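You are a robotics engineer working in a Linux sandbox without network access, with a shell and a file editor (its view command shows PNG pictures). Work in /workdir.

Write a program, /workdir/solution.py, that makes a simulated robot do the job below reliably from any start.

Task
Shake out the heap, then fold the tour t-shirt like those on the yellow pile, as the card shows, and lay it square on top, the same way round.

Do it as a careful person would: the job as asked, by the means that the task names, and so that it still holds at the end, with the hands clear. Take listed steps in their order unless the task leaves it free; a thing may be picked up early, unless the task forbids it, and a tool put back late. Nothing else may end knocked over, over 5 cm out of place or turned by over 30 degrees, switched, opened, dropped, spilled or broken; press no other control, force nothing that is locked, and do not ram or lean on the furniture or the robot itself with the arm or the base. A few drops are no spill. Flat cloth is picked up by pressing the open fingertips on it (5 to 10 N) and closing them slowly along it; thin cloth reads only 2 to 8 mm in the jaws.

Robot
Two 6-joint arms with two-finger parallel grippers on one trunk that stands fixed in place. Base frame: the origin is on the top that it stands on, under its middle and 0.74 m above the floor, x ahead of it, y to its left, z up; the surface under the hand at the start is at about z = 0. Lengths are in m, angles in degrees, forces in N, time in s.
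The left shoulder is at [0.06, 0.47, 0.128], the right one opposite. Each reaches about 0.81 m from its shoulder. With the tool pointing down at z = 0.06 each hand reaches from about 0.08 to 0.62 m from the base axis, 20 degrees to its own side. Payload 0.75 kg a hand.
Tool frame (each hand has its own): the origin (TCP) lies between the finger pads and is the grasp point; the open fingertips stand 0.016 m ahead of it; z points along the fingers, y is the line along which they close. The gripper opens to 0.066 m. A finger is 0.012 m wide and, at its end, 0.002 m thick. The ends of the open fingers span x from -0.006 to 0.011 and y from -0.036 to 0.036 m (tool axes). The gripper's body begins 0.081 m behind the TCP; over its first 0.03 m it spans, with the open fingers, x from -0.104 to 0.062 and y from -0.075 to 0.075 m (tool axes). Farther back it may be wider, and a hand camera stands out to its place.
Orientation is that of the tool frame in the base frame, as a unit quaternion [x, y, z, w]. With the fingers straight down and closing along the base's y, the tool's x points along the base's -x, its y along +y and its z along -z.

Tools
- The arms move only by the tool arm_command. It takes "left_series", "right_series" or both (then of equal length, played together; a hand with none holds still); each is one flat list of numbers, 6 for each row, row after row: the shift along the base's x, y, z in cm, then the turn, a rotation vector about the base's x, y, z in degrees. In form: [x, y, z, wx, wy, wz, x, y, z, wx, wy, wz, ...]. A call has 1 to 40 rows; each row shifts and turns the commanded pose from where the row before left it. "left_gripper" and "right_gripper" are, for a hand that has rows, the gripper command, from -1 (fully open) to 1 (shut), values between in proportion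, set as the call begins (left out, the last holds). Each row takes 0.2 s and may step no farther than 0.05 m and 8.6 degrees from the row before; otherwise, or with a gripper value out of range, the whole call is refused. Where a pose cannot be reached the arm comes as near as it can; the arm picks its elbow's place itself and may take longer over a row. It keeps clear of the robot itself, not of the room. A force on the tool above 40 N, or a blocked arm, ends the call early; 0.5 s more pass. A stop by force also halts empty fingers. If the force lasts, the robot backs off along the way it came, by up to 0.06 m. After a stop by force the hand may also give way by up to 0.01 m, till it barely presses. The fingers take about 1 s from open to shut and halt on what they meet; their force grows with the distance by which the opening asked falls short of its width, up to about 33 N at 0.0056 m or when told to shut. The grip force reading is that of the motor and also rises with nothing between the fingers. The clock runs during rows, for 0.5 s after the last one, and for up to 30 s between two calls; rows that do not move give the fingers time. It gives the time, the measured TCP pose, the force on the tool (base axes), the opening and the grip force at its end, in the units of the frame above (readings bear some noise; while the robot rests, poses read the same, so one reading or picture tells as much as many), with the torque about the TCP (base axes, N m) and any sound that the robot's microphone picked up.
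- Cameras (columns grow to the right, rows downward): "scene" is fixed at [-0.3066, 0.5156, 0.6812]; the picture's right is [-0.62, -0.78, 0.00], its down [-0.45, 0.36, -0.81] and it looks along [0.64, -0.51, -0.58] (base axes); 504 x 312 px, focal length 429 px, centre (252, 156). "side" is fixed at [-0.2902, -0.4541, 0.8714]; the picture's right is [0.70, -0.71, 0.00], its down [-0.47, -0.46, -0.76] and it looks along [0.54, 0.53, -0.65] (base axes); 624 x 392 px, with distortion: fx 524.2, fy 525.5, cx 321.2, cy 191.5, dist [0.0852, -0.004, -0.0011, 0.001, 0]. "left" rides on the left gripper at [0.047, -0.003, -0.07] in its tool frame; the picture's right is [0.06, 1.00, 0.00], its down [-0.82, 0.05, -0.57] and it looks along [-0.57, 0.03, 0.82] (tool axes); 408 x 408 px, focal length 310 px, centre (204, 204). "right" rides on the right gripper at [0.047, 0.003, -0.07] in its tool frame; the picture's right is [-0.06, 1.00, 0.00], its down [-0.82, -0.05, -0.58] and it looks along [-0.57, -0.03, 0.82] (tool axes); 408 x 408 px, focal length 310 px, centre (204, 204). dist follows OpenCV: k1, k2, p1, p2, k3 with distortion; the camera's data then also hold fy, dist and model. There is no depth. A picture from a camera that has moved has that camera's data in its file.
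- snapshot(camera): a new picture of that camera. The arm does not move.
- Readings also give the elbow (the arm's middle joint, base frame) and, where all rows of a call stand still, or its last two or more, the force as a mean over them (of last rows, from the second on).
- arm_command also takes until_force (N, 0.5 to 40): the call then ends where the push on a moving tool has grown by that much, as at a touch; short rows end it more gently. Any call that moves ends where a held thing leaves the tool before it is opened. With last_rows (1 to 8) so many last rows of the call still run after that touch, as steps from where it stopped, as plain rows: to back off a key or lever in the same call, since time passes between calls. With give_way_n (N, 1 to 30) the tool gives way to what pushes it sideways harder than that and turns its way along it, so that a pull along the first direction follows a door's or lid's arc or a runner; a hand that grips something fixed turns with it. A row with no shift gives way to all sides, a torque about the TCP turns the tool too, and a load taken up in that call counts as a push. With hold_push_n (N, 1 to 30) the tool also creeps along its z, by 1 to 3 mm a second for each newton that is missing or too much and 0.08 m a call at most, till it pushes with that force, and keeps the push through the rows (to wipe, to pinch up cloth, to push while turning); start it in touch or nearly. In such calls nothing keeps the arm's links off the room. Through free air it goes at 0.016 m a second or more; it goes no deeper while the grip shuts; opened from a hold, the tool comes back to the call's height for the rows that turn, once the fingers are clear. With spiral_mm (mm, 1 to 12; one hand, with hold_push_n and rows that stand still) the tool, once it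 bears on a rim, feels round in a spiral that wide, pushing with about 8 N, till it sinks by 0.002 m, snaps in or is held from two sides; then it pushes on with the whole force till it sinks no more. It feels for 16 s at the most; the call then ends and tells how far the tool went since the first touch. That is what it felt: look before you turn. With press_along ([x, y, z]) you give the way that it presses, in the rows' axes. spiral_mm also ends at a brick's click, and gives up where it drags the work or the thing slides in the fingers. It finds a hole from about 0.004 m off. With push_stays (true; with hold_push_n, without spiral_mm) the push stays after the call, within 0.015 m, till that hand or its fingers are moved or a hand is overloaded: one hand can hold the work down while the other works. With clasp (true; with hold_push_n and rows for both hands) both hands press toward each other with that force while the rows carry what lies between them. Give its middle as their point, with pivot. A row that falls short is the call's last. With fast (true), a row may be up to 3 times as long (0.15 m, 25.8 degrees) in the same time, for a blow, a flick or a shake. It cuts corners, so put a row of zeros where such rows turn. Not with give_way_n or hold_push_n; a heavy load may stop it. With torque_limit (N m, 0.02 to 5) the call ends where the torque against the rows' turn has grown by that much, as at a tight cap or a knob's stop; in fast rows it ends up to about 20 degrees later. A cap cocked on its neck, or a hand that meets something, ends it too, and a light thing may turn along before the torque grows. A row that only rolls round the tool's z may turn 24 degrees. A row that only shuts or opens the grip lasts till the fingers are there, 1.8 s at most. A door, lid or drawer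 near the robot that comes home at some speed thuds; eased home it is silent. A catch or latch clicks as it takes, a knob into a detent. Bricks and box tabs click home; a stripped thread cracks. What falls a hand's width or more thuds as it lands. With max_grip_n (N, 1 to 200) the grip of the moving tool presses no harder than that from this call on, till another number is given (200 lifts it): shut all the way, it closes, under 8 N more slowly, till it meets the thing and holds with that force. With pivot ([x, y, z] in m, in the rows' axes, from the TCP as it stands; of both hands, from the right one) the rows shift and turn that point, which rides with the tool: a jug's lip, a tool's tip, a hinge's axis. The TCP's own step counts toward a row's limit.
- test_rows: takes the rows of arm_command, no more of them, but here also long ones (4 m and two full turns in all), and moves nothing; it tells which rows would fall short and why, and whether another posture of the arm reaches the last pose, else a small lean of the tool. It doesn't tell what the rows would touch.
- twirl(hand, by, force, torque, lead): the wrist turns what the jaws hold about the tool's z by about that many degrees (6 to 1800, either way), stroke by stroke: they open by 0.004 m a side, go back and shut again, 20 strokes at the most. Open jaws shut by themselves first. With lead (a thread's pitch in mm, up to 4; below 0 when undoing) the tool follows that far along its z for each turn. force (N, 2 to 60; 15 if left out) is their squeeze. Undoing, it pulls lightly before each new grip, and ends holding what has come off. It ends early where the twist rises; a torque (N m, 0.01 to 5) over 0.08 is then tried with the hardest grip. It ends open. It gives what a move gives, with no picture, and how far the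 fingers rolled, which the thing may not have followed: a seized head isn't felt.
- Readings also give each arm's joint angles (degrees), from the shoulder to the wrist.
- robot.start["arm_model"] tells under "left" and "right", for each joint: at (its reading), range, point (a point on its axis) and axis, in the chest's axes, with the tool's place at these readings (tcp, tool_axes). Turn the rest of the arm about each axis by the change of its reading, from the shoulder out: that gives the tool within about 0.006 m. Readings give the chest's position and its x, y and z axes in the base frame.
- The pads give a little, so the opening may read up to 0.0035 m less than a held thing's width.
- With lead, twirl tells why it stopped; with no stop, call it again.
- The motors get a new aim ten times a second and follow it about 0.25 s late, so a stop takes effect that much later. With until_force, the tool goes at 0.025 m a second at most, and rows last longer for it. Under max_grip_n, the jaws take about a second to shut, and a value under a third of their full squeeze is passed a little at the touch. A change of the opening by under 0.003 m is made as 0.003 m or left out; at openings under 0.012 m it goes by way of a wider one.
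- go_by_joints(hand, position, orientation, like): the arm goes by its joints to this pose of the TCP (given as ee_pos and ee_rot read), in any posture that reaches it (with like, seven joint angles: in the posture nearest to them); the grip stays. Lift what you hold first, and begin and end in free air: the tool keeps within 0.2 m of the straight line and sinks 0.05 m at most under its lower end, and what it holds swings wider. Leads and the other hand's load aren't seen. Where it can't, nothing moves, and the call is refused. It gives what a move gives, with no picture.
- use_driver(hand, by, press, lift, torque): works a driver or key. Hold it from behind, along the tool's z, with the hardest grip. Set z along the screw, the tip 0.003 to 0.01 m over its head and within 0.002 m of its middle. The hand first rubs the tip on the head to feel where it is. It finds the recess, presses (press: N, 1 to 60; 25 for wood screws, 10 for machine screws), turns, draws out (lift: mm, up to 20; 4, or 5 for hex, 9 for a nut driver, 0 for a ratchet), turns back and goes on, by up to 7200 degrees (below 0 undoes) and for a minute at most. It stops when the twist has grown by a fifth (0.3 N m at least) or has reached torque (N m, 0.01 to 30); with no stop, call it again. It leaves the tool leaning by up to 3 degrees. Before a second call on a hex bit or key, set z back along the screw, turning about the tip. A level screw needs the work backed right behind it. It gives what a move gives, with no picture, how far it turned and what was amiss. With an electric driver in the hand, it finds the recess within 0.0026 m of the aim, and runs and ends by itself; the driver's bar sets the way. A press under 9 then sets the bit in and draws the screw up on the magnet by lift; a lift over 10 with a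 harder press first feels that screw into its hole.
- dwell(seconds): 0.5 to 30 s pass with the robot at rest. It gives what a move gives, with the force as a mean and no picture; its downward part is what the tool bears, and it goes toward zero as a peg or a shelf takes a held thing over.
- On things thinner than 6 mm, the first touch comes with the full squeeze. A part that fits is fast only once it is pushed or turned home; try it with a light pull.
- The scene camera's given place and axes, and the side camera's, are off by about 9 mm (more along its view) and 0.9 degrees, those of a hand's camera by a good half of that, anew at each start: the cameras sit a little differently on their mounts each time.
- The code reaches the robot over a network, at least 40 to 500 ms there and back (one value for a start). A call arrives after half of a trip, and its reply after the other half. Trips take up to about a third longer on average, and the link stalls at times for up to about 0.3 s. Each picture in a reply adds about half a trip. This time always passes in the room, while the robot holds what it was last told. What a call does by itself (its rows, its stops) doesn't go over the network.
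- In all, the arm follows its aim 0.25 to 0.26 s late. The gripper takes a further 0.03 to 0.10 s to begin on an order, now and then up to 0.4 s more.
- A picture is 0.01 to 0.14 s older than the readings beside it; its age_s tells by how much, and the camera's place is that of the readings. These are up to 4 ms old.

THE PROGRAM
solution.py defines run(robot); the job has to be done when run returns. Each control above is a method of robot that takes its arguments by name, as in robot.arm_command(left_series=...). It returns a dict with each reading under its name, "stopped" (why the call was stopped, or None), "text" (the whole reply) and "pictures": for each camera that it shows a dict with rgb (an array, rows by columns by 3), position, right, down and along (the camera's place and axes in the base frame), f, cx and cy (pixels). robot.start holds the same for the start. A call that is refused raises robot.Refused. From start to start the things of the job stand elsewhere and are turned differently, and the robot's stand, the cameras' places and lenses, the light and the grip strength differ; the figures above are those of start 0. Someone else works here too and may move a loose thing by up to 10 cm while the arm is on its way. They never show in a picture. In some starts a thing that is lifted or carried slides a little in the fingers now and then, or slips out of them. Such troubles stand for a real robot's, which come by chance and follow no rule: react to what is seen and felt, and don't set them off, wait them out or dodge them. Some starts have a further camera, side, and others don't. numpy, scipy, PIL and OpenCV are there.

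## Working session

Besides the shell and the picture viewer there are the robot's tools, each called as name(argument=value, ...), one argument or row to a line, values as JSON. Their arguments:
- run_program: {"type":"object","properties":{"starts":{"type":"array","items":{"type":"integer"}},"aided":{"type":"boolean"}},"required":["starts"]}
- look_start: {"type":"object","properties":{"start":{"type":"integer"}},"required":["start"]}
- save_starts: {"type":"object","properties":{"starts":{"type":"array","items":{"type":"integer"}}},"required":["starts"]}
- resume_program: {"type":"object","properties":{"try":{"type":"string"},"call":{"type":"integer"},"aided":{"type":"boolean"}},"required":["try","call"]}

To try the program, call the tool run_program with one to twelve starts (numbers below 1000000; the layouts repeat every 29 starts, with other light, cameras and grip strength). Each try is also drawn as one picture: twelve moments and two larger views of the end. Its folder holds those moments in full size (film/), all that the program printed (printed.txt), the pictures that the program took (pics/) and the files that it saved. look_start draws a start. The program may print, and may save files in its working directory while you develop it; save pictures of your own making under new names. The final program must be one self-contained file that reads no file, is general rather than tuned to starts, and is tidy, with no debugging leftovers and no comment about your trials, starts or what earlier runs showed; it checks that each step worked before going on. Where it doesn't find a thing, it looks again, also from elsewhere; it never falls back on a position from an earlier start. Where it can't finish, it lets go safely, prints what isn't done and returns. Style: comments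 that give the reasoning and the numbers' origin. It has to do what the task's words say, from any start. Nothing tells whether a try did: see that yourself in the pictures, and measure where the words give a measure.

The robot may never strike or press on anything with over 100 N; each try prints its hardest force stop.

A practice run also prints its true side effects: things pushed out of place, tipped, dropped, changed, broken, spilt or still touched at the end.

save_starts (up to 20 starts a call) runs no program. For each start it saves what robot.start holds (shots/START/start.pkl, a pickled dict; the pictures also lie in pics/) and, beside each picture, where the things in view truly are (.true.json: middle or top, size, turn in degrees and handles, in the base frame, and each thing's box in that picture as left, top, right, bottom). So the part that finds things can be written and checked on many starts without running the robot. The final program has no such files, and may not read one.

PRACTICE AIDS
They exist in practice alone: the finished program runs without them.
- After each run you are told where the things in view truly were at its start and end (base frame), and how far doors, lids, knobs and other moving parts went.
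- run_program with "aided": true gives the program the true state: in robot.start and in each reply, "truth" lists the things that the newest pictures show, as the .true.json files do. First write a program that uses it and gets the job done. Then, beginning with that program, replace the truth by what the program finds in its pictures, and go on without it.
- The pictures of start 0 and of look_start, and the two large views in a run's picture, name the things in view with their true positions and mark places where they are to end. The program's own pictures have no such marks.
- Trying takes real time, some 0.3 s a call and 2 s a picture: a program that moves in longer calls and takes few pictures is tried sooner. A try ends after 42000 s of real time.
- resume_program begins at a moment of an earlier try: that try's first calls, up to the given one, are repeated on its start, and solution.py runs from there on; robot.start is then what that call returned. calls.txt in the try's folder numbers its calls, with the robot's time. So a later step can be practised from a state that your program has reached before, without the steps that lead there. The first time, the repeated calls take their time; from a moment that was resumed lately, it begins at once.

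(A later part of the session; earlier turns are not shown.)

```bash
cd /workdir; cat src/40_see.py src/50_table.py src/60_hands.py src/70_job.py
```

```text
# ------------------------------------------------------------------ seeing

GRID = map_xy(np.indices(MAP_SHAPE)[::-1].transpose(1, 2, 0))     # table coordinates of all map cells
NORMAL_WEIGHT = 0.015     # when outlines are compared, 10 degrees between them count as 2.6 mm


def yellowness(rgb):
    """Log of green over blue, which shade leaves alone: grey 0, wood near 0.4, the shirts over 0.7."""
    soft = blur(rgb, 0.7) + 6
    return np.log(soft[..., 1] / soft[..., 2])


def polygon(corners):
    mask = np.zeros(MAP_SHAPE, np.uint8)
    cv2.fillPoly(mask, [np.round(map_cell(corners) * 16).astype(np.int32)], 1, shift=4)
    return mask > 0


def patches(mask):
    """The connected parts of a mask with their holes filled, largest first."""
    outlines = cv2.findContours(mask.astype(np.uint8), cv2.RETR_EXTERNAL, cv2.CHAIN_APPROX_NONE)[0]
    return [cv2.drawContours(np.zeros(mask.shape, np.uint8), [c], 0, 1, -1) > 0
            for c in sorted(outlines, key=cv2.contourArea, reverse=True)[:6] if cv2.contourArea(c) > 12]


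def area(mask):
    return mask.sum() * CELL**2


def distance_to(mask):
    return cv2.distanceTransform((~mask).astype(np.uint8), cv2.DIST_L2, 5) * CELL


def sample(image, xy):
    """A map's values at table points."""
    cells = np.clip(np.round(map_cell(xy)).astype(int), 0, np.subtract(MAP_SHAPE[::-1], 1))
    return image[cells[..., 1], cells[..., 0]]


class Eyes:
    """Takes pictures and tells cloth from wood in them."""

    def __init__(self, arms):
        self.arms = arms
        self.fixed = [n for n in arms.robot.start["pictures"] if n not in HANDS]
        self.wood = {}

    def snap(self, *names):
        shots = [Picture(n, self.arms.robot.snapshot(camera=n)["pictures"][n]) for n in names]
        return [self.arms.calibration.correct(p) for p in shots]

    def learn_wood(self, pictures):
        """Each camera has its own colour cast: take the commonest tint within the arms' reach."""
        near = length(GRID - (0.3, 0.0)) < 0.33
        for name in {p.name for p in pictures}:
            tints = np.concatenate([p.on_map(yellowness(p.rgb))[near] for p in pictures if p.name == name])
            counts, edges = np.histogram(tints, np.arange(0.24, 0.6, 0.02))
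            self.wood[name] = edges[counts.argmax()] + 0.01

    def excess(self, picture):
        return yellowness(picture.rgb) - self.wood[picture.name]

    def top(self, pictures, z=0.003):
        return Top([(p, self.excess(p)) for p in pictures], z)

    def prints(self, picture, z):
        """Pixels of the round prints in a picture: holes in the yellow that are 8 cm across."""
        outlines, nesting = cv2.findContours((self.excess(picture) > 0.1).astype(np.uint8),
                                             cv2.RETR_CCOMP, cv2.CHAIN_APPROX_NONE)
        found = []
        for k, outline in enumerate(outlines):
            if nesting[0, k, 3] >= 0 and len(outline) > 30:
                rim = picture.on_plane(outline[:, 0], UP * z)[:, :2].astype(np.float32)
                centre, radius = cv2.minEnclosingCircle(rim)
                if 0.03 < radius < 0.055 and cv2.contourArea(rim) > 0.65 * np.pi * radius**2:
                    moments = cv2.moments(rim)
                    found.append(picture.project(at((moments["m10"], moments["m01"]), 0) / moments["m00"] + UP * z))
        return found


class Top:
    """The table from above, put together from pictures as if all in them lay at the height z."""

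    def __init__(self, views, z):
        total, tint = np.full(MAP_SHAPE, 1e-6, np.float32), np.zeros(MAP_SHAPE, np.float32)
        self.rgb = np.zeros(MAP_SHAPE + (3,), np.float32)
        self.bare = np.zeros(MAP_SHAPE, bool)
        for picture, excess in views:
            # Robot, card and print are greyer than wood; their blurred rims would pass for wood.
            clear = picture.on_map(shrink(excess > -0.11, 3).astype(np.float32), z) > 0.99
            here = picture.on_map(excess, z)
            self.bare |= clear & (here < 0.1)
            # The steepest view counts by far the most, as it shifts raised cloth the least.
            weight = clear * np.exp(-5 * length(GRID - picture.pos[:2]) / picture.pos[2]).astype(np.float32)
            total += weight
            tint += weight * here
            self.rgb += weight[..., None] * picture.on_map(picture.rgb, z)
        self.seen = total > 2e-6
        self.rgb /= total[..., None]
        self.bare = grow(shrink(self.bare, 1), 1)
        self.yellow = (tint / total > 0.19) & ~self.bare     # halfway between wood and cloth


class Patch:
    """A piece of cloth seen from above: its mask, and its outline with the outward normals."""

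    def __init__(self, mask, top):
        self.mask, self.top = mask, top
        found = cv2.findContours(mask.astype(np.uint8), cv2.RETR_EXTERNAL, cv2.CHAIN_APPROX_NONE)[0]
        cells = max(found, key=len)[:, 0]
        self.outline = map_xy(cells)
        normals = unit(sample(np.dstack(np.gradient(blur(mask, 2))), self.outline))
        # Where something hides the cloth, the mask's outline is not the cloth's edge.
        true = sample(grow(top.bare, 3), self.outline)
        self.edge, self.normals = (self.outline + normals * CELL / 2)[true], normals[true]
        self.points = GRID[mask]
        self.centre = self.points.mean(axis=0)
        self.search = cKDTree(np.c_[self.edge, NORMAL_WEIGHT * self.normals])

    def tip_toward(self, direction, near=None, within=np.inf):
        """The point that sticks out farthest in a direction, of those near a place."""
        points = self.outline if near is None else self.outline[length(self.outline - near) < within]
        return points[np.argmax(points @ direction)] if len(points) else None

    def farthest_from(self, xy):
        return self.outline[np.argmax(length(self.outline - xy))]

    def outward_at(self, tip):
        """The heading in which a corner points."""
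        near = length(self.points - tip)
        return heading(tip - self.points[near < near.min() + 0.05].mean(axis=0))


class Lie:
    """How a flat thing lies: its origin and the heading of its v axis; u runs to the right of v."""

    def __init__(self, origin, way):
        self.origin, self.way = np.asarray(origin, float), way
        self.axes = rz(way - 90)[:2, :2]

    def place(self, uv):
        return self.origin + np.asarray(uv) @ self.axes.T

    def local(self, xy):
        return (np.asarray(xy) - self.origin) @ self.axes


class Shape:
    """A symmetric outline, given by the corners of its right half from the bottom up."""
    SPACING = 0.005

    def __init__(self, half):
        self.corners = np.vstack([half, np.array(half)[::-1] * (-1, 1)])
        points, normals, telling = [], [], []
        for a, b in zip(self.corners, np.roll(self.corners, -1, axis=0)):
            n = max(round(length(b - a) / self.SPACING), 1)
            points += [a + (b - a) * (k + 0.5) / n for k in range(n)]
            normals += [unit((b - a)[::-1] * (1, -1))] * n
            telling += [min(np.sqrt(20 / n), 1)] * n      # any fold could pass for a long straight side
        self.points, self.normals, self.telling = np.array(points), np.array(normals), np.array(telling)

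    def misses(self, lie, patch):
        """For each point of the shape, how far the nearest edge point is, and which it is."""
        return patch.search.query(np.c_[lie.place(self.points), NORMAL_WEIGHT * self.normals @ lie.axes.T])

    def matched(self, lie, patch, weights=1.0):
        """The length of outline that the patch's edge follows."""
        return (weights * np.exp(-(self.misses(lie, patch)[0] / 0.008)**2)).sum() * self.SPACING

    def likeness(self, lie, patch):
        """What speaks for a lie, less what speaks against it: a part folded over stays inside the outline."""
        outside = patch.mask & ~grow(polygon(lie.place(self.corners)), 6)
        return self.matched(lie, patch, self.telling) - 8 * area(outside)

    def refined(self, lie, patch, tolerances=(0.02, 0.014, 0.01, 0.01, 0.008, 0.008)):
        """The lie, moved step by step onto the parts of the edge that are near."""
        for tolerance in tolerances:
            miss, nearest = self.misses(lie, patch)
            weight = np.exp(-(miss / tolerance)**2)
            slopes = np.c_[self.normals, (self.points[:, ::-1] * (-1, 1) * self.normals).sum(axis=1)]
            off = ((lie.local(patch.edge[nearest]) - self.points) * self.normals).sum(axis=1)
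            step = np.linalg.solve(slopes.T * weight @ slopes + np.diag([1, 1, 0.02]), slopes.T * weight @ off)
            lie = Lie(lie.place(step[:2]), lie.way + np.degrees(step[2]))
        return lie

    def fitted(self, patch, ways):
        """The lie, of about these headings, that matches most of the edge.

        Each edge point votes for where the shape's middle would be if it were
        a point of the shape with the same normal.
        """
        middle, found = self.points.mean(axis=0), []
        points, normals = patch.edge[::3], patch.normals[::3]
        bins = np.arange(-0.24, 0.241, 0.008)
        for way in ways:
            axes = Lie((0, 0), way).axes
            i, j = np.nonzero(normals @ axes @ self.normals.T > 0.97)
            votes = points[i] - (self.points[j] - middle) @ axes.T - patch.centre
            counts = blur(np.histogram2d(*votes.T, bins=(bins, bins), weights=self.telling[j])[0], 0.7)
            peak = bins[list(np.unravel_index(counts.argmax(), counts.shape))] + 0.004
            found.append((counts.max(), Lie(patch.centre + peak - axes @ middle, way)))
        best = [self.refined(lie, patch) for _, lie in sorted(found, key=lambda f: -f[0])[:30]]
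        return max(best, key=lambda lie: self.likeness(lie, patch))
# ---------------------------------------------------------- shirt and table

# The flat shirt in metres, as measured from above: u across from the middle, v up from the hem.
HEM, SLEEVE = np.array([0.168, 0.0]), np.array([0.271, 0.365])
SHIRT_LENGTH = 0.472
SHIRT = Shape([HEM, (0.168, 0.285), (0.218, 0.272), SLEEVE, (0.165, 0.437), (0.063, SHIRT_LENGTH), (0.025, 0.459)])
PRINT = np.array([0.0, 0.318])


class Pile:
    """The folded shirts: how the top one lies (v toward its collar), its size and its height."""

    def __init__(self, eyes, pictures):
        self.label = self.find_label(eyes, pictures)
        self.height = self.label[2]
        top = eyes.top(pictures, self.height)
        patch = Patch(next(m for m in patches(top.yellow) if sample(m, self.label)), top)
        centre, sides, angle = cv2.minAreaRect(patch.outline.astype(np.float32))
        # The print sits toward the fold, away from the collar.
        quarter = max(range(4), key=lambda k: toward(angle + 90 * k) @ (centre - self.label[:2]))
        self.length, self.width = sides[quarter % 2], sides[1 - quarter % 2]
        if not 0.8 * SHIRT_LENGTH < 2 * self.length < 1.2 * SHIRT_LENGTH:
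            raise Trouble("the pile is not seen whole")
        # The corners are rounded, so the sides lie some 3 mm inside the rectangle round them.
        u, v = self.width / 2 - 0.004, self.length / 2 - 0.003
        self.lie = Shape([(u, -v), (u, v)]).refined(Lie(centre, angle + 90 * quarter), patch)

    @staticmethod
    def find_label(eyes, pictures):
        """The point, 1.5 to 12 cm above the table, at which most sight lines to a print meet."""
        lines = [(p.pos, unit(p.rays(pixel))) for p in pictures for pixel in eyes.prints(p, 0.04)]
        origins, rays = np.reshape(lines, (-1, 2, 3)).transpose(1, 0, 2)
        across = np.eye(3) - rays[:, :, None] * rays[:, None]

        def meeting(used):
            return np.linalg.solve(across[used].sum(axis=0), np.einsum("kij,kj->i", across[used], origins[used]))

        points = [meeting([i, j]) for i in range(len(rays)) for j in range(i) if rays[i] @ rays[j] < 0.98]
        groups = [length(np.einsum("kij,kj->ki", across, p - origins)) < 0.005 for p in points if 0.015 < p[2] < 0.12]
        if max(map(sum, groups), default=0) < 2:
            raise Trouble("the pile is not found")
        return meeting(max(groups, key=sum))

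    def mask(self, margin):
        return polygon(self.lie.place(np.array([[1, 1], [1, -1], [-1, -1], [-1, 1]])
                                      * (self.width / 2 + margin, self.length / 2 + margin)))


class Table:
    """Where the table is free, and the place on it at which the shirt can lie flat."""

    def __init__(self, pile, top):
        self.pile = pile
        free = top.seen.copy()
        for mask in patches(top.yellow):
            free |= mask
        free = shrink(grow(free, 6), 4) & ~pile.mask(0.006)
        self.space = distance_to(~free) - distance_to(free)
        # What hides the wood beyond the work area is the card, which leans back by 20 degrees.
        card = ~free & ~pile.mask(0.02) & (GRID[..., 0] > 0.4) & (abs(GRID[..., 1]) < 0.4)
        foot = GRID[::4, ::4][card[::4, ::4]]
        self.room = Room([at(p + (0.34 * z, 0), z) for z in np.arange(0, 0.28, 0.018) for p in foot]
                         + [at(p, pile.height) for p in GRID[::4, ::4][pile.mask(0)[::4, ::4]]])
        self.layout = self.find_layout()

    def find_layout(self):
        """The hem goes toward the right arm, which has to reach its corners, the sleeves to the left arm."""
        origins = np.mgrid[0.16:0.36:0.005, -0.12:0.1:0.005].reshape(2, -1).T
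        found = []
        for way in range(74, 107, 4):
            points = origins[:, None] + Lie((0, 0), way).place(SHIRT.points[::2])
            spare = sample(self.space, points).min(axis=1)
            worth = np.minimum(spare, 0.025) + 0.2 * np.minimum(spare, 0.05) - 0.1 * origins[:, 1] - abs(way - 92) / 3000
            found.append((worth.max(), Lie(origins[worth.argmax()], way)))
        return max(found, key=lambda f: f[0])[1]
# ---------------------------------------------------------------- pinching

PRESS = 0.003       # aiming this far under the table makes the soft joints press with 5 to 10 N
RELEASE = 0.03      # wider open, low fingers would drag the cloth apart


class Spot:
    """Where to pinch, along which heading (give or take the slack) and from which opening."""

    def __init__(self, xy, closing, opening, slack):
        self.xy, self.closing, self.opening, self.slack = np.asarray(xy, float), closing, opening, slack
        self.unroll = 0.0      # by how much the wrist will have to roll back afterwards

    def choices(self, room, hand):
        """Poses for the pinch with their cost, best first.

        Both fingertips have to bear, so the tool may lean about its closing line only.
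        """
        found = []
        for off in range(-self.slack, self.slack + 1, 15):
            for flip in (0, 180):
                upright = rz(self.closing + off + flip - 90) @ DOWN
                for lean in range(-36, 37, 6):
                    pose = touching(hand, self.xy, turn(upright[:, 1] * lean) @ upright, self.opening)
                    if abs(pose[5]) < 166 and beyond(hand, pose) == 0 and room.gap({hand: pose}) > room.MARGIN:
                        later = abs(pose[5] - self.unroll)
                        winding = 0.05 * (abs(pose[5]) + later) + max(later - 160, 0)
                        found.append((abs(off) + 0.7 * abs(lean) + winding, pose))
        return sorted(found, key=lambda f: f[0])


def bound_for(spots, ends):
    """Tell the spots of both hands where they will be carried to."""
    turned = wrap(heading(ends["left"] - ends["right"]) - heading(spots["left"].xy - spots["right"].xy))
    for hand, spot in spots.items():
        spot.unroll = turned - bearing(hand, ends[hand]) + bearing(hand, spot.xy)
    return spots


def pinch_poses(room, spots):
    """The best poses for one hand's spot or both hands' spots, or None if there are none."""
    options = [[(cost, h, pose, room.balls(h, pose)) for cost, pose in s.choices(room, h)] for h, s in spots.items()]
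    for choice in sorted(itertools.product(*options), key=lambda c: sum(option[0] for option in c)):
        if room.between(*(option[3] for option in choice)) > room.MARGIN:
            return {hand: pose for _, hand, pose, _ in choice}
    return None


class Hands:
    """Pinching cloth, carrying it and letting it go."""

    def __init__(self, arms):
        self.arms = arms
        self.pinched, self.held = {}, {}      # the poses and the fingertips' places at the last pinch

    def pinch(self, spots, z=0.0):
        """Press the open fingertips on the cloth and shut them; a hand with no spot keeps out of the way."""
        arms = self.arms
        poses = pinch_poses(arms.room, spots)
        if poses is None:
            raise Trouble("the cloth is out of reach")
        poses = raised(poses, z)
        idle = {h: PARK[h] for h in HANDS if h not in spots and not arms.holds(h)}
        move = arms.move().to({**idle, **raised(poses, 0.09)}).to(raised(poses, 0.012), rows=2)
        stopped = move.to(raised(poses, -PRESS), rows=1).wait(ROW).run({h: s.opening for h, s in spots.items()})
        if stopped:
            raise Trouble("a hand met something on its way to the cloth")
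        arms.move().wait(ROW).run({h: 0 for h in spots})
        self.pinched = dict(arms.pose)
        self.held = {h: (p[:3] + TIP * axes_of(h, p)[:, 2])[:2] for h, p in self.pinched.items()}
        self.check(*spots)

    def check(self, *hands):
        if self.arms.reply["stopped"] or not all(map(self.arms.holds, hands)):
            raise Trouble("the cloth is not held" if not self.arms.reply["stopped"] else self.arms.reply["stopped"])

    def carrying(self, hand, xy, z, turned=0.0, lean=(0.0, 0.0)):
        """The pose with the fingertips at xy and z, turned by so much since the pinch.

        lean is the way in which the fingers point, seen from above, times their angle from upright.
        """
        first = self.pinched[hand]
        roll = np.clip(first[5] + bearing(hand, xy) - bearing(hand, first) - turned, -165, 165)
        pose = eased(hand, place(at(xy, z + TIP), *(lean @ rz(bearing(hand, xy))[:2, :2]), roll))
        pose[:3] += TIP * (-UP - axes_of(hand, pose)[:, 2])
        return pose

    def pair(self, centre, way, span, z, tilt=0.0, lean=(0.0, 0.0)):
        """Poses for both hands, the left one lying toward way from the right one and higher by tilt."""
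        turned = wrap(way - heading(self.held["left"] - self.held["right"]))
        return {h: self.carrying(h, centre + k * span * toward(way), z + k * tilt, turned, lean)
                for h, k in zip(HANDS, (0.5, -0.5))}

    def let_go(self, hands=HANDS):
        """Open a little, let the cloth sink out of the jaws and draw the fingers back off it."""
        arms = self.arms
        low = [h for h in hands if arms.pose[h][2] < 0.14 or arms.opening[h] == 0]
        if low:
            move = arms.move().wait(ROW)
            move.to({h: arms.pose[h][:3] - 0.05 * axes_of(h, arms.pose[h])[:, 2] for h in low}, rows=2)
            move.by(UP * 0.07, low, rows=1).run({h: max(arms.opening[h], RELEASE) for h in low})
# --------------------------------------------------------------------- job

# Poses from which the two hand cameras together see all of the table between pile, card and edge.
LOOK = {"left": place((0.37, 0.31, 0.49), 38, -9, -162), "right": place((0.18, -0.04, 0.48), 48, 24, 148)}
PARK = {"left": place((0.35, 0.42, 0.3), roll=-90), "right": place((0.28, -0.33, 0.3), roll=90)}
# Views of the table with much lean and roll between them, which the calibration needs.
SURVEY = {"left": [place((0.3, 0.3, 0.25), -20), place((0.33, 0.1, 0.22), -10), place((0.33, 0.1, 0.22), roll=-80),
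                   place((0.2, 0.2, 0.42), 30, 0, -165), place((0.45, 0.44, 0.42), 35, 0, -165), LOOK["left"]],
          "right": [place((0.3, -0.35, 0.25), -20), place((0.3, -0.2, 0.22), -10), place((0.3, -0.2, 0.22), roll=80),
                    place((0.33, -0.17, 0.42), 30, 0, 165), place((0.1, -0.22, 0.42), 30, 0, 165), LOOK["right"]]}


class Job:
    def __init__(self, robot):
        self.arms = Arms(robot)
        self.eyes, self.hands = Eyes(self.arms), Hands(self.arms)
        self.table = None

    def survey(self):
        """Calibrate, and find the pile, the card, the free table and the heap."""
        pictures = []
        for poses in zip(*SURVEY.values()):
            self.arms.move().to(dict(zip(HANDS, poses))).run()
            pictures += self.eyes.snap(*HANDS)
        fixed = self.eyes.snap(*self.eyes.fixed)
        self.fit = self.arms.calibration.fit(pictures + fixed)
        self.arms.update_poses()
        self.eyes.learn_wood(pictures + fixed)
        top = self.eyes.top(pictures)
        # The pile covers more of the table than the heap does, and shows its print.
        places = [GRID[mask].mean(axis=0) for mask in patches(top.yellow) if area(mask) > 0.015]
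        self.table = Table(self.find_pile(places), top)
        self.arms.room = self.table.room
        return self.shirt_in(pictures)

    def find_pile(self, places):
        """Look at each place from two sides, and from two more if need be."""
        for xy in places:
            pictures = []
            for shift in ((0.08, 0.02), (-0.06, 0.0), (0.02, 0.08), (0.06, -0.06)):
                self.arms.move().to({"right": viewing("right", at(xy + shift, 0.38), at(xy, 0.04), 160)}).run()
                pictures += self.eyes.snap("right")
                try:
                    return Pile(self.eyes, pictures)
                except Trouble:
                    continue
        raise Trouble("the pile is not found")

    def shirt_in(self, pictures):
        top = self.eyes.top(pictures)
        found = patches(top.yellow & ~self.table.pile.mask(0.015))
        if not found:
            raise Trouble("the shirt is not in sight")
        return Patch(found[0], top)

    def look(self, hands=HANDS):
        """Let go with these hands and look at the shirt from above."""
        self.hands.let_go(hands)
        self.arms.move().to({h: LOOK[h] for h in hands}).run({h: FULL_OPENING for h in hands})
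        return self.shirt_in(self.eyes.snap(*hands, *([] if len(hands) == 2 else self.eyes.fixed)))
```

```bash
cd /workdir; cat src/72_spread.py src/74_fold.py dev/goB.py
```

```text
# --------------------------------------------------------------- spreading

CORNER_INSET, CORNER_OPENING = 0.018, 0.045     # the fingertips land just beside a square corner's edges
# Of each side of the shirt, the right hand takes the hem corner and the left hand the sleeve tip.
CORNER = {"right": HEM, "left": SLEEVE}
OUTWARD = {"right": toward(-45), "left": toward(13)}
# Laying down by two hands, row by row: the share of the way that is made, and the height as a share
# of the hanging length. The hands swing back, come down while the cloth's lower end is still swinging
# out behind them, and then draw the rest forward over it.
LAYING = np.array([[0.0, 1.15], [-0.015, 0.96], [-0.03, 0.77], [0.09, 0.65], [0.23, 0.53], [0.36, 0.42], [0.5, 0.31],
                   [0.65, 0.23], [0.82, 0.17], [0.98, 0.12], [1.0, 0.11], [1.0, 0.03]])
KEEP, SIDE_PULL = True, 0.002
LAY_FIRST, LAY_TILT, LAY_LEAN, LAY_BACK = (0.05, 0.13, 102), 0.05, 10, 4


def corner_spot(patch, tip, slack=45):
    outward = patch.outward_at(tip)
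    return Spot(tip - CORNER_INSET * toward(outward), outward + 90, CORNER_OPENING, slack)


class Spread:
    """What is seen of the shirt: how its flat part lies, and how well its corners show."""

    def __init__(self, patch):
        self.patch = patch
        self.lie = SHIRT.fitted(patch, range(0, 360, 4))
        self.misses = SHIRT.misses(self.lie, patch)[0]
        self.matched, self.likeness = SHIRT.matched(self.lie, patch), SHIRT.likeness(self.lie, patch)
        self.recognised = self.likeness + 2.5 * area(patch.mask) > 0.47
        self.face_up = (~patch.top.yellow & patch.mask & (length(GRID - self.lie.place(PRINT)) < 0.07)).sum() * CELL**2 > 0.002
        self.tips, self.showing = {}, {}
        for key in itertools.product(HANDS, (1, -1)):
            self.tips[key], self.showing[key] = self.corner(*key)

    def corner(self, hand, side):
        """The tip that stands for a corner, and from 0 to 1 how near and how pointed it is."""
        due = self.lie.place(CORNER[hand] * (side, 1))
        tip = self.patch.tip_toward(self.lie.axes @ (OUTWARD[hand] * (side, 1)), due, 0.09)
        if tip is None:
            return due, 0.0
        angle = 6 * sample(self.patch.mask, tip + 0.035 * np.array([toward(a) for a in range(0, 360, 6)])).sum()
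        return tip, np.exp(-(length(tip - due) / 0.06)**2) * np.clip((190 - angle) / 90, 0, 1)


class Spreader:
    """Gets the shirt from a heap to lying flat and face down."""

    def __init__(self, job):
        self.job, self.arms, self.hands, self.table = job, job.arms, job.hands, job.table
        self.laid = []      # where the hands were when they last laid the shirt down
        self.progress = []      # how much of the outline matched, step by step, since the last fresh start

    def free_x(self, y, gap):
        """How far ahead a thing may be at y if it is to keep this gap from the card."""
        xs = np.arange(0.36, 0.62, 0.005)
        blocked = sample(self.table.space, np.c_[xs, np.full(len(xs), y)]) < 0
        return (xs[blocked.argmax()] if blocked.any() else xs[-1]) - gap

    def trail(self, far, goals=None):
        """Hang the shirt from the left hand, shake it and lay it down in a long trail toward +y."""
        first = np.array([min(0.33, self.free_x(0, 0.16)), -0.06])
        way = np.array([first[0] + 0.03, far]) - first
        roll = np.clip(self.arms.pose["left"][5], -120, 0)
        move = self.arms.move().by(UP * 0.07, ["left"], CALM)
        move.to({"left": place(at(first, 0.57), 40, 0, roll), "right": PARK["right"]})
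        for _ in range(2):
            move.by(-UP * 0.13, ["left"], rows=1).by(UP * 0.13, ["left"], rows=1)
        move.wait(2 * ROW).to({"left": place(at(first + 0.15 * way, 0.42), 30, 0, roll)})
        move.to({"left": place(at(first + 0.5 * way, 0.2), 0, 0, roll)})
        move.to({"left": at(first + 0.87 * way, 0.07), **(goals or {})}).to({"left": at(first + way, 0.035)}, CALM).run()
        self.hands.check("left")
        self.laid = [self.arms.pose["left"][:2]]

    def shake_out(self, heap, height):
        self.hands.pinch({"left": Spot(heap.centre, 0, FULL_OPENING, 90)}, height)
        self.trail(0.44)

    def hang(self, span, depth):
        """Hang the shirt, depth long, from both hands and shake it."""
        hands = self.hands
        high, line = np.array([0.32, 0.15]), hands.held["left"] - hands.held["right"]
        move = self.arms.move().by(UP * 0.07, speed=CALM)
        move.to(hands.pair((high + hands.held["right"] + line / 2) / 2, 88 + wrap(heading(line) - 88) / 3,
                           min(span, length(line)), 0.6 * depth))
        move.to(hands.pair(high, 88, span, 1.14 * depth))
        for _ in range(2):
            move.by(-UP * 0.1, rows=1).by(UP * 0.1, rows=1)
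        move.wait(3 * ROW).run()
        hands.check(*HANDS)

    def lay(self, span, depth, first, last):
        """Lay the hanging shirt down; first and last are the middle between the hands and their line's heading."""
        move = self.arms.move()
        for k, (made, height) in enumerate(LAYING):
            x, y, way = np.add(first, np.subtract(last, first) * (made, made, min(made * (2.5 - 1.5 * made), 1)))
            move.to(self.hands.pair(np.array([x, y]), way, span, height * depth, LAY_TILT * (1 - made) * height,
                                    np.array([-LAY_LEAN * made, 0])), rows=1 if k else LAY_BACK)
        move.run()
        self.hands.check(*HANDS)
        self.laid = [self.arms.pose[h][:2] for h in HANDS]

    def stretch(self, spot):
        """From one corner to the farthest one, and lay the shirt down stretched between them."""
        hands = self.hands
        hands.pinch({"left": spot})
        self.trail(0.55, {"right": viewing("right", np.array([0.32, -0.14, 0.28]), np.array([0.33, 0.03, 0]), -35)})
        cone = self.job.shirt_in(self.job.eyes.snap("right"))
        hands.pinch({"right": corner_spot(cone, cone.farthest_from(self.arms.pose["left"][:2]), 60)})
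        span = min(length(hands.held["left"] - hands.held["right"]) + 0.015, length(SLEEVE + HEM * (1, -1)) - 0.03)
        last = np.array([min(0.42, self.free_x(-0.05, 0.085)), -0.05]) + span / 2 * toward(82)
        self.hang(span, 0.35)
        self.lay(span, 0.35, (0.16, 0.14, 78), (*last, 82))
        self.progress = []
        if KEEP:
            self.take_other_sleeve()

    def take_other_sleeve(self):
        """If the right hand has a hem corner, it keeps it, and the left takes the sleeve of that side."""
        seen = Spread(self.job.look(["left"]))
        for side in (1, -1):
            spots, ends = self.side_spots(seen, side)
            near = length(seen.lie.place(HEM * (side, 1)) - self.arms.pose["right"][:2]) < 0.09
            if seen.recognised and near and seen.showing["left", side] > 0.2 and spots["left"].choices(self.arms.room, "left"):
                self.progress.append(seen.matched)
                self.hands.pinch({"left": spots["left"]})
                return self.lay_by_side(ends)

    def side_spots(self, seen, side):
        """Spots at the hem corner and sleeve tip of one side, and where they are to end."""
        ends = {h: self.table.layout.place(CORNER[h] - CORNER_INSET * OUTWARD[h]) for h in HANDS}
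        return bound_for({h: corner_spot(seen.patch, seen.tips[h, side]) for h in HANDS}, ends), ends

    def lay_by_side(self, ends):
        line, held = ends["left"] - ends["right"], self.hands.held
        span = min(length(held["left"] - held["right"]) + SIDE_PULL, length(line) + SIDE_PULL - 0.006)
        self.hang(span, SLEEVE[0] + HEM[0])
        self.lay(span, SLEEVE[0] + HEM[0], LAY_FIRST, (*(ends["right"] + line / 2), heading(line)))

    def step(self, seen):
        """One step toward flat: by a side if one shows, else from a sleeve, else from any tip."""
        room, patch = self.arms.room, seen.patch
        gains = [seen.matched - m for m in self.progress]
        self.progress.append(seen.matched)
        if seen.recognised and not (len(gains) > 2 and gains[-3] < 0.1):
            # Laid down by its near side the shirt turns over, by its far side it doesn't.
            stuck = gains and gains[-1] < 0.1
            wanted = np.sign(seen.lie.axes[0, 0]) * (-1 if seen.face_up or stuck else 1)
            worth = {s: seen.showing["right", s] * np.sqrt(seen.showing["left", s]) for s in (1, -1)}
            for side in sorted(worth, key=lambda s: -worth[s] * (1.4 if s == wanted else 1)):
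                spots, ends = self.side_spots(seen, side)
                # A fold along the hem stays if it is pinched; only a hem corner in its place will do.
                if worth[side] > (0.45 if gains else 0.1) and pinch_poses(room, spots):
                    self.hands.pinch(spots)
                    return self.lay_by_side(ends)
        if seen.recognised:
            for side in sorted((1, -1), key=lambda s: -seen.showing["left", s]):
                spot = corner_spot(patch, seen.tips["left", side], 90)
                if seen.showing["left", side] > 0.3 and spot.choices(room, "left"):
                    return self.stretch(spot)
        # What hung lowest when the shirt was last held is a corner.
        held = np.linspace(self.laid[0], self.laid[-1], 20) if self.laid else [patch.centre]
        tips = patch.edge[np.argsort(-cKDTree(held).query(patch.edge)[0])]
        for tip in tips[::10]:
            spot = corner_spot(patch, tip, 90)
            if spot.choices(room, "left"):
                return self.stretch(spot)
        raise Trouble("the shirt is out of reach")
# ----------------------------------------------------------------- folding

TAPER = 0.010       # like the shirts on the pile, each side is folded in this much more at the hem
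SIDE_LOOP = {"right": 0.018, "left": 0.034}   # cloth that a fold's rounding takes up
HEM_SHORT = 0.022   # the hem is to end this far below the collar, so that it can't show
COLLAR_Y = 0.15     # the right hand can pinch the bundle up to here
FOLD_LEAN, HEM_LEAN, STACK_LEAN = 30, 20, 45
HEM_PINCH, BUNDLE_PINCH = "edge", "edge"
SIDE_GRIP, HEM_GRIP, BUNDLE_GRIP = 0.03, 0.032, 0.05
SIDE_EDGE = {"right": np.array([0, 0.015]), "left": np.array([-0.007, -0.013])}
SIDE_WAY = {"right": 0, "left": -10}


def edge_spot(point, outward, grip, slack=15):
    """A pinch across an edge: one fingertip 6 mm outside it, the other by grip inside."""
    return Spot(point - toward(outward) * (grip - 0.006) / 2, outward, grip + 0.006, slack)


class Folder:
    """Folds the flat shirt as the card shows."""

    def __init__(self, job):
        self.job, self.arms, self.hands, self.table = job, job.arms, job.hands, job.table
        self.half = self.table.pile.width / 2
        self.strip = Shape([(self.half - TAPER, 0), (self.half, 0.455), (0.063, SHIRT_LENGTH), (0.025, 0.459)])

    def half_at(self, v):
        return self.half - TAPER * (1 - v / SHIRT_LENGTH)

    def fold_side(self, lie, patch, side):
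        """Take hem corner and sleeve tip, and carry them in an arc to their mirror images in the fold."""
        spots, ends = {}, {}
        for hand in HANDS:
            tip = patch.tip_toward(lie.axes @ (OUTWARD[hand] * (side, 1)), lie.place(CORNER[hand] * (side, 1)), 0.1)
            if tip is None:
                raise Trouble("a corner of the shirt does not show")
            edge = tip + lie.axes @ (SIDE_EDGE[hand] * (side, 1))
            outward = lie.axes @ (toward(SIDE_WAY[hand]) * (side, 1))
            spots[hand] = edge_spot(edge, heading(outward), SIDE_GRIP, 90)
            u, v = lie.local(edge - SIDE_GRIP * outward)
            ends[hand] = lie.place((side * (2 * self.half_at(v) + SIDE_LOOP[hand]) - u, v))
        self.hands.pinch(spots)
        move = self.arms.move()
        for angle in np.linspace(0, np.pi, 9)[1:]:
            made, goals = (1 - np.cos(angle)) / 2, {}
            for hand, spot in spots.items():
                way = ends[hand] - spot.xy
                z = (0.36 * length(way) + 0.008) * np.sin(angle) + 0.012 * angle / np.pi
                goals[hand] = self.hands.carrying(hand, spot.xy + made * way, z, lean=-unit(way) * FOLD_LEAN * made)
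            move.to(goals, rows=1)
        move.run()
        self.hands.check(*HANDS)

    def end_spots(self, lie, v, outward, kind, grip, left_side):
        """Spots near both corners of an end of the strip, and the points that the fingertips will hold."""
        spots, held = {}, {}
        for hand, side in zip(HANDS, (left_side, -left_side)):
            half = self.half_at(v) if outward < 0 else self.half
            if kind == "edge":
                spots[hand] = edge_spot(lie.place((side * (half - 0.024), v)), lie.way + 90 - 90 * outward, grip, 30)
                held[hand] = np.array([side * (half - 0.024), v - outward * grip])
            elif kind == "side":
                spots[hand] = edge_spot(lie.place((side * half, v - outward * 0.6 * grip)), lie.way - 90 * side, 0.036, 30)
                held[hand] = np.array([side * (half - 0.036), v - outward * 0.6 * grip])
            else:
                held[hand] = np.array([side * (half - 0.4 * grip), v - outward * 0.5 * grip])
                spots[hand] = Spot(lie.place(held[hand]), heading(lie.axes @ (side, -outward)), 1.3 * grip, 30)
        return spots, held

    def fold_hem(self, lie, patch):
        """Draw the strip back by its hem till the right hand can reach the collar, then fold it in half."""
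        hands = self.hands
        u, v = lie.local(patch.points).T
        end = np.mean([v[abs(u - side * 0.065) < 0.02].min() for side in (1, -1)])
        for kind in (HEM_PINCH, "edge", "corner", "side"):
            spots, held = self.end_spots(lie, end, -1, kind, HEM_GRIP, -1)
            if pinch_poses(self.arms.room, spots):
                break
        hands.pinch(spots)
        grip, span, way = held["left"][1], length(held["left"] - held["right"]), lie.way + 90
        # Dragged from 0.2 m up, the strip hangs in a chain line that is 0.11 m shorter on the map than it is long.
        top = SHIRT_LENGTH - (lie.place((0, SHIRT_LENGTH))[1] - COLLAR_Y) / lie.axes[1, 1]
        back, last = top - (SHIRT_LENGTH - grip) + 0.11, top - HEM_SHORT - grip
        fold = top - SHIRT_LENGTH / 2

        def pair(v, z, lean=0.0):
            return hands.pair(lie.place((0, v)), way, span, z, lean=-lean * lie.axes[:, 1])

        move = self.arms.move().to(pair(grip, 0.06), CALM).to(pair(0.3 * back, 0.17), CALM).to(pair(back, 0.2), CALM)
        move.wait(ROW).to(pair(fold, 0.19), CALM)
        for angle in np.linspace(0, np.pi / 2, 8)[1:]:
            move.to(pair(fold + (last - fold) * np.sin(angle)**1.3, 0.018 + 0.172 * np.cos(angle)**1.3,
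                         HEM_LEAN * np.sin(angle)), rows=1)
        move.run()
        hands.check(*HANDS)
        return Lie(lie.place((0, top)), lie.way)

    def bundle_in(self, patch, guess):
        """The bundle's lie, from the middle of its collar edge, and its length."""
        v = guess.local(patch.points)[:, 1]
        top, bottom = np.percentile(v, (99.7, 0.5))
        shape = Shape([(self.half - TAPER / 2, bottom - top), (self.half, -0.017), (0.063, 0), (0.025, -0.013)])
        return shape.fitted(patch, [guess.way + a for a in range(-12, 13, 4)]), top - bottom

    def stack(self, lie, size):
        """Lift the bundle by its collar end, and lay it on the pile fold first, which turns it over."""
        hands, pile = self.hands, self.table.pile
        for kind in (BUNDLE_PINCH, "edge", "corner", "side"):
            spots, held = self.end_spots(lie, -0.004, 1, kind, BUNDLE_GRIP, 1)
            if pinch_poses(self.arms.room, spots):
                break
        hanging, span = size + held["left"][1], length(held["left"] - held["right"])
        first, last = -size / 2 - 0.015, size / 2 + held["left"][1]
        hands.pinch(bound_for(spots, {h: pile.lie.place((-held[h][0], last)) for h in HANDS}))

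        def over_pile(v, z, lean):
            return hands.pair(pile.lie.place((0, v)), pile.lie.way + 90, span, pile.height + z, lean=-lean * pile.lie.axes[:, 1])

        move = self.arms.move()
        for v, z in ((0.0, 0.05), (-0.35, 0.7 * hanging), (-0.7, hanging + 0.09)):
            move.to(hands.pair(lie.place((0, held["left"][1] + v * hanging)), lie.way - 90, span, z), CALM)
        move.to(over_pile(0.08, hanging + 0.06, 0), CALM).run()
        hands.check(*HANDS)
        move = self.arms.move().to(over_pile(first, hanging + 0.03, STACK_LEAN), CALM)
        move.to(over_pile(first, hanging - 0.012, STACK_LEAN), rows=1)
        for made in np.linspace(0, 1, 9)[1:]:
            move.to(over_pile(first + made * (last - first), 0.022 + (hanging - 0.034) * (1 - made)**0.9, STACK_LEAN), rows=1)
        move.run()
        hands.check(*HANDS)
def profile(x):
    x1,y1,th1,z1,k2,z2,T2,k3,z3,T3,T4,tilt,extra,zend,lean,back=x
    W=np.array([[0,z1],[k2,z2],[k3,z3],[1,np.clip(zend,.012,.1)]]); W[:,1]=np.clip(W[:,1],.012,.56)/.439; T=np.r_[0,np.cumsum(np.maximum([T2,T3,T4],.2))]
    return dict(LAYING=np.array([[np.interp(t,T,c) for c in W.T] for t in np.arange(0,T[-1]+.19,.2)]+[[1,.028]]),LAY_FIRST=(x1,y1,th1),LAY_TILT=tilt,LAY_LEAN=lean,LAY_BACK=back)
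PB=dict(LAY_TILT=0,LAY_LEAN=25); PC=profile([.04,.13,104,.53,0,.40,.6,.5,.2,1.2,1.2,.03,-.004,.04,0,5])
NK={'KEEP':False}
LANES={0:{},28:{**PB,**NK,'HEM_PINCH':'side','BUNDLE_PINCH':'side'},21:{**PC,'FOLD_LEAN':45,'HEM_LEAN':45},
 11:{**NK,'HEM_PINCH':'corner','BUNDLE_PINCH':'corner','FOLD_LEAN':15},8:{**PB,'SIDE_GRIP':.02,'HEM_GRIP':.022,'HEM_LEAN':45},18:{**PC,**NK,'BUNDLE_GRIP':.04},
 3:{'SIDE_PULL':.012,'FOLD_LEAN':45,'HEM_LEAN':45,'BUNDLE_PINCH':'side'},1:{**PB,**NK,'SIDE_PULL':.012},2:{**PC,'SIDE_PULL':.012,'SIDE_GRIP':.02,'HEM_GRIP':.022},
 5:{**NK,'FOLD_LEAN':0,'HEM_LEAN':0},6:{**PB,'BUNDLE_GRIP':.058},23:{**PC,**NK,'HEM_PINCH':'side','BUNDLE_PINCH':'side'}}
def watch(J,R):
    """notes and extra pictures"""
    H,A,E=J.hands,J.arms,J.eyes; pinch,let_go,look=H.pinch,H.let_go,J.look
    def pinch2(spots,z=0.):
        R.note('spots',spots={h:vars(s) for h,s in spots.items()},z=z)
        try: pinch(spots,z)
        finally: R.note('pinch',w={h:A.width(h) for h in spots},pose=dict(A.pose))
        if J.stage!='spread': E.snap(*spots,*E.fixed[-1:])
    def let_go2(hs=HANDS):
        if any(A.holds(h) for h in HANDS):
            R.note('release',w={h:A.width(h) for h in HANDS},pose=dict(A.pose)); E.snap(*E.fixed)
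        let_go(hs)
    def look2(hs=HANDS):
        p=look(hs); E.snap(*E.fixed*(len(hs)-1)); R.note('look',J.stage,truth=R.truth.get('tour t-shirt')); return p
    H.pinch,H.let_go,J.look=pinch2,let_go2,look2
def job(R,tmax=200):
    J=Job(R); J.stage='spread'; heap=J.survey(); p=J.table.pile; watch(J,R)
    R.note('cal',fit=J.fit,errors=J.arms.calibration.errors,wood=J.eyes.wood)
    R.note('pile',origin=p.lie.origin,way=p.lie.way,size=(p.width,p.length,p.height),layout=(J.table.layout.origin,J.table.layout.way),truth=dict(R.truth),space=J.table.space.astype(np.float16))
    S,D=Spreader(J),Folder(J)
    for z in(.05,.03,.012):
        try: S.shake_out(heap,z); break
        except Trouble as x: R.note('trouble',text=str(x)); heap=J.look()
    def again(fn):
        for k in range(2):
            try: return fn()
            except Trouble as x:
                if k: raise
                R.note('trouble',text=str(x)); J.look()
    def fold(lie,patch):
        for side in(1,-1):
            J.stage='side%d'%side; again(lambda:D.fold_side(lie,patch,side)); patch=J.look(); lie=(SHIRT if side>0 else D.strip).refined(lie,patch); R.note('lie',lie=(lie.origin,lie.way))
        J.stage='hem'; g=again(lambda:D.fold_hem(lie,patch)); patch=J.look(); lie,size=D.bundle_in(patch,g); R.note('lie',lie=(lie.origin,lie.way),size=size,guess=(g.origin,g.way))
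        J.stage='stack'; again(lambda:D.stack(lie,size)); J.hands.let_go()
        for shift in((.08,.02),(-.06,0)):
            xy=p.lie.origin; J.arms.move().to({'left':PARK['left'],'right':viewing('right',at(xy+shift,.38),at(xy,.04),160)}).run(); J.eyes.snap('right')
        J.eyes.snap(*J.eyes.fixed); R.note('look','end',truth=R.truth.get('tour t-shirt'))
    failed=False
    for k in range(30):
        J.stage='spread'; sp=Spread(J.look()); R.note('spread',matched=sp.matched,likeness=sp.likeness,up=sp.face_up,lie=(sp.lie.origin,sp.lie.way),area=area(sp.patch.mask),showing=sp.showing)
        ok=not failed and not sp.face_up and R.truth['tour t-shirt']['lies_open']>(.94 if R.t<100 else .88 if R.t<140 else .8) and sp.matched>.65 and min(sp.showing.values())>.05 and abs(wrap(sp.lie.way-90))<35
        if R.t>tmax and not ok: return
        try:
            if ok: failed=True; return fold(sp.lie,sp.patch)
            failed=False; S.step(sp)
        except Trouble as x: R.note('trouble',text=str(x))
def run(robot):
    import traceback
    cv2.setNumThreads(1)
    R=Logged(robot); R.until=time.time()+150*60; V=LANES[int(os.getcwd().split('start')[-1].split('_')[0])]; globals().update(V); R.note('variant',V=V)
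    try: job(R)
    except Exception: R.note('error',text=traceback.format_exc())
```

```bash
cd /workdir/dev; cat r5.py r6.py r7.py rl.py logged.py lib.py build.py tryB.py; cat r3.py
```

```text
# r5.py round "[starts]" : results of side lays (raw top views)
from r3 import *
def topview(s,box=(.62,.53,-.06,-.17),res=.001,z=.004,marks=True):
    x1,y1,x0,y0=box; sh=(int((x1-x0)/res),int((y1-y0)/res)); G=np.stack(np.meshgrid(x1-res*np.arange(sh[0]),y1-res*np.arange(sh[1]),indexing='ij'),-1); tot=np.zeros(sh,np.float32)+1e-9; im=np.zeros(sh+(3,),np.float32)
    for p in s['P']:
        if p.name not in HANDS: continue
        f=lambda a:p.onto(a,np.array([x1,y1,z]),(0,-res,0),(-res,0,0),sh); ex=yellowness(p.rgb)-s['wood'][p.name]
        w=(f(shrink(ex>-.11,3).astype(np.float32))>.99)+1e-4*(f(np.ones(ex.shape,np.float32))>.99); w=w*np.exp(-12*length(G-p.pos[:2])/p.pos[2])*1e6
        wood=np.median(p.rgb[abs(ex)<.04][:,0]) if (abs(ex)<.04).any() else 150
        im+=w[...,None]*f(p.rgb)*(165/wood); tot+=w
    im=(im/tot[...,None])[...,::-1].clip(0,255).astype(np.uint8).copy(); q=lambda p:(int(round((y1-p[1])/res)),int(round((x1-p[0])/res)))
    if marks and s['tr'] and 'own_corners' in s['tr']:
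        for i,c in enumerate(s['tr']['own_corners']+[s['tr']['neck']]): cv2.circle(im,q(c),3,[(0,0,255),(255,0,255),(255,0,0),(255,255,0),(255,255,255)][i],-1)
    if marks:
        for sp in s.get('spots',{}).values(): d=toward(sp['closing'])*sp['opening']/2; cv2.line(im,q(sp['xy']-d),q(sp['xy']+d),(0,160,0),2)
    return im,q
if __name__=='__main__':
    ims=[]
    for n in eval(sys.argv[2]):
        for s in stages(n,sys.argv[1]):
            if s['stage']=='spread' and 'rep' in s and eval(sys.argv[3],{'o':s['tr']['lies_open'],'t':s['t']}):
                im,q=topview(s,res=.0015); cv2.putText(im,'%d t%.0f %.2f'%(n,s['t'],s['tr']['lies_open']),(3,18),0,.7,(255,255,255),2); ims.append(im)
    print(len(ims)); c=int(sys.argv[4]); mont(ims,'/workdir/view/a.jpg',c,min(450,int(2000/c)))
# r6.py round "[starts]" : fold stages, large
from r5 import *
rows=[]
for n in eval(sys.argv[2]):
    S=stages(n,sys.argv[1]); i=[j for j,s in enumerate(S) if s['stage']!='spread']
    if not i: continue
    S=S[i[0]-1:]; S=[s for j,s in enumerate(S) if j+1==len(S) or S[j+1]['stage']!=s['stage']]; row=[]
    for s in S[:5]:
        if s['stage']=='end': c=np.array(s['tr']['centre']); im,q=topview(s,(c[0]+.2,c[1]+.2,c[0]-.2,c[1]-.2),.0008,.052)
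        elif s['stage']=='hem': c=np.array(s['tr']['centre']); im,q=topview(s,(c[0]+.2,c[1]+.2,c[0]-.2,c[1]-.2),.0008,.01)
        else: im,q=topview(s,(.6,.47,.0,-.13),.0012)
        if 'lie' in s and s['stage']!='hem':
            for u in(-.103,.103): cv2.line(im,q(s['lie'].place((u,0))),q(s['lie'].place((u,.472))),(255,255,255))
        cv2.putText(im,'%d %s t%.0f'%(n,s['stage'],s['t']),(3,18),0,.7,(255,255,255),2); row.append(im)
    rows.append((row+[row[0]*0]*5)[:5])
mont(sum(rows,[]),'/workdir/view/a.jpg',5,400)
# r7.py round start t0 t1 cams cols : raw pictures
from rl import *
r,n,t0,t1=sys.argv[1],int(sys.argv[2]),float(sys.argv[3]),float(sys.argv[4]); G=L(n,r); ims=[]; last=''
for k,t,w,a,rep in G:
    if k=='note' and a[0] in('pinch','release'): last=a[0]
    if k=='arm_command': last=''
    if k=='snapshot' and t0<=t<=t1 and a['camera'] in sys.argv[5].split(',') and (last or len(sys.argv)>7):
        im=rep['pictures'][a['camera']]['rgb'][...,::-1].copy()
        if a['camera']=='side': im=im[:,170:562].copy()
        if a['camera']=='scene': im=im[:,:312].copy()
        cv2.putText(im,'%s %.0f %s'%(a['camera'],t,last),(4,20),0,.6,(255,255,255),2); ims.append(im)
c=int(sys.argv[6]); print(len(ims)); mont(ims,'/workdir/view/a.jpg',c,min(600,2000//c))
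from lib import *
def L(n,r='007'): return read_log(f'/workdir/runs/{r}_start{n}/log.pkl' if r[0]=='0' else f'/tmp/{r}{n}.pkl')
def lanes(r): return sorted(int(f.split('start')[-1].split('/')[0]) for f in glob.glob(f'/workdir/runs/{r}_start*/log.pkl'))
if __name__=='__main__':
  for n in eval(sys.argv[2]) if len(sys.argv)>2 else lanes(sys.argv[1]):
    G=L(n,sys.argv[1]); o=['== %d wall %.0f min sim %.0f:'%(n,(G[-1][2]-G[0][2])/60,G[-1][1])]
    for k,t,w,a,r in G:
        if k!='note':
            if r.get('stopped'): o.append('STOP(%s)'%r['stopped'][:40])
            if 'out of reach' in r.get('text',''): o.append('REACH')
            continue
        if a[0]=='cal': o.append('cal(%d,%.2f)'%(r['fit'][0],r['fit'][1]*1e3))
        if a[0]=='pinch': o.append('%.0f:P[%s]'%(t,' '.join('%s%.1f'%(h[0],r['w'][h]*1e3) for h in r['w'])))
        if a[0]=='look' and r['truth']: o.append('L[%s %.2f]'%(a[1][:5] if a[1]!='spread' else '',r['truth'].get('lies_open',-1)))
        if a[0]=='spread': o.append('m%.2f%s'%(r['matched'],'^' if r['up'] else ''))
        if a[0]=='trouble': o.append('T(%s)'%r['text'][:40])
        if a[0]=='say': o.append(str(a[1]))
        if a[0]=='error': o.append('|'.join(r['text'].strip().split('\n')[-4:]))
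    print(*o)
import os,pickle,time
class Logged:
    """Wraps the robot: every call goes to log.pkl (a stream of pickles)."""
    def __init__(s,robot,path='log.pkl'):
        s.r=robot; s.start=robot.start; s.Refused=robot.Refused; s.f=open(path,'wb'); s.truth={}; s.t=0; s.until=1e18; s.put('start',{},robot.start)
    def put(s,kind,args,r):
        s.t=r.get('time_s',s.t); r=dict(r)
        for t in r.get('truth') or []:
            k=t['name']
            if not(k.startswith('folded') and t['centre'][2]<.02): s.truth[k]=t
        r['pictures']={k:{**p,'rgb':cv2.imencode('.jpg',np.ascontiguousarray(p['rgb']),[1,98,cv2.IMWRITE_JPEG_SAMPLING_FACTOR,cv2.IMWRITE_JPEG_SAMPLING_FACTOR_444])[1]} for k,p in (r.get('pictures') or {}).items()}
        pickle.dump((kind,s.t,time.time(),args,r),s.f); s.f.flush()
    def note(s,*a,**k):
        pickle.dump(('note',s.t,time.time(),a,k),s.f); s.f.flush()
    def __getattr__(s,name):
        fn=getattr(s.r,name)
        def call(**k):
            if time.time()>s.until: raise TimeoutError('wall')
            r=fn(**k); s.put(name,k,r); return r
        return call
def read_log(path):
    f=open(path,'rb'); o=[]
    while True:
        try: e=pickle.load(f)
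        except Exception: return o
        if e[0]!='note':
            for p in e[4]['pictures'].values(): p['rgb']=cv2.imdecode(p['rgb'],1)
        o.append(e)
import os
os.environ.setdefault('OPENBLAS_NUM_THREADS','1')
import glob,pickle,json,sys,time
for _f in sorted(glob.glob('/workdir/src/[1-8]*.py')): exec(compile(open(_f).read(),_f,'exec'))
np.set_printoptions(precision=3,suppress=True,linewidth=220)
sys.path.insert(0,'/workdir/dev')
from m import mont
exec(open('/workdir/dev/logged.py').read())
# usage: build.py runfile  -> solution.py (dev build)
import glob,sys
s=''.join(open(f).read()+'\n\n' for f in sorted(glob.glob('/workdir/src/[1-8]*.py')))
s+=open('/workdir/dev/logged.py').read()+''.join(open('/workdir/dev/'+f).read() for f in sys.argv[1:])
s='import os\nos.environ.setdefault("OPENBLAS_NUM_THREADS","1")\n'+s
open('/workdir/solution.py','w').write(s); compile(s,'s','exec')
# tryB.py gofile "[starts]" : the dev runner on the stand-in
from ex import *
import lib
def one(n):
    exec(open(sys.argv[1]).read(),vars(lib)); F=Fake(n%29,n//29); params(F,np.random.default_rng(n)); R=Logged(F,'/tmp/f%d.pkl'%n); vars(lib).update(lib.LANES.get(n,{}))
    try: lib.job(R)
    except Exception: R.note('error',text=traceback.format_exc())
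    print(n,F.warn,flush=True)
with mp.Pool(2,maxtasksperchild=1) as p: p.map(one,eval(sys.argv[2]),1)
# r3.py round "[starts]" : fold stages with lies and spots
from rl import *
def stages(n,r):
    G=L(n,r); C=Calibration(['left','right','scene','side']); out=[]; P=[]
    for k,t,w,a,rep in G:
        if k=='note' and a[0]=='cal': C.errors=rep['errors']; wood=rep['wood']
        if k=='arm_command': P=[]
        if k=='snapshot': P.append(C.correct(Picture(a['camera'],rep['pictures'][a['camera']])))
        if k=='note' and a[0]=='look': out.append(dict(stage=a[1],t=t,P=list(P),tr=rep.get('truth'),wood=wood))
        if k=='note' and a[0] in('spread','lie') and out: out[-1]['lie']=Lie(*rep['lie']); out[-1]['rep']=rep
        if k=='note' and a[0]=='spots' and out: out[-1].setdefault('spots',rep['spots'])
    return out
def draw(n,s,z=.005,k=1):
    T=Top([(p,yellowness(p.rgb)-s['wood'][p.name]) for p in s['P'] if p.name in HANDS],z); im=cv2.resize(T.rgb[...,::-1].clip(0,255).astype(np.uint8),None,fx=k,fy=k,interpolation=cv2.INTER_CUBIC); q=lambda p:tuple(((map_cell(p)+.5)*k-.5).round().astype(int).tolist())
    if 'lie' in s: cv2.line(im,q(s['lie'].place((-.1,0))),q(s['lie'].place((.1,0))),(255,255,255)); cv2.line(im,q(s['lie'].origin),q(s['lie'].place((0,.472 if s['stage']!='hem' else -.23))),(255,255,255))
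    for sp in s.get('spots',{}).values(): d=toward(sp['closing'])*sp['opening']/2; cv2.line(im,q(sp['xy']-d),q(sp['xy']+d),(0,200,0),2)
    if s['tr'] and 'own_corners' in s['tr']:
        for i,c in enumerate(s['tr']['own_corners']+[s['tr']['neck']]): cv2.circle(im,q(c),2,[(0,0,255),(255,0,255),(255,0,0),(255,255,0),(255,255,255)][i],-1)
    im=(im[70*k:400*k,90*k:470*k] if s['stage']!='end' else im[220*k:430*k,350*k:592*k]).copy(); cv2.putText(im,'%d %s t%.0f'%(n,s['stage'],s['t']),(3,14),0,.5,(255,255,255),1); return im
if __name__=='__main__':
    rows=[]
    for n in eval(sys.argv[2]):
        S=stages(n,sys.argv[1]); i=[j for j,s in enumerate(S) if s['stage']!='spread']
        if i: rows.append([draw(n,s,.045 if s['stage']=='end' else .005) for s in S[i[0]-1:][:6]])
    k=max(map(len,rows)); mont([i for r in rows for i in (r+[r[0]*0]*k)[:k]],'/workdir/view/a.jpg',k,min(330,int(2000/k*330/380)))
```

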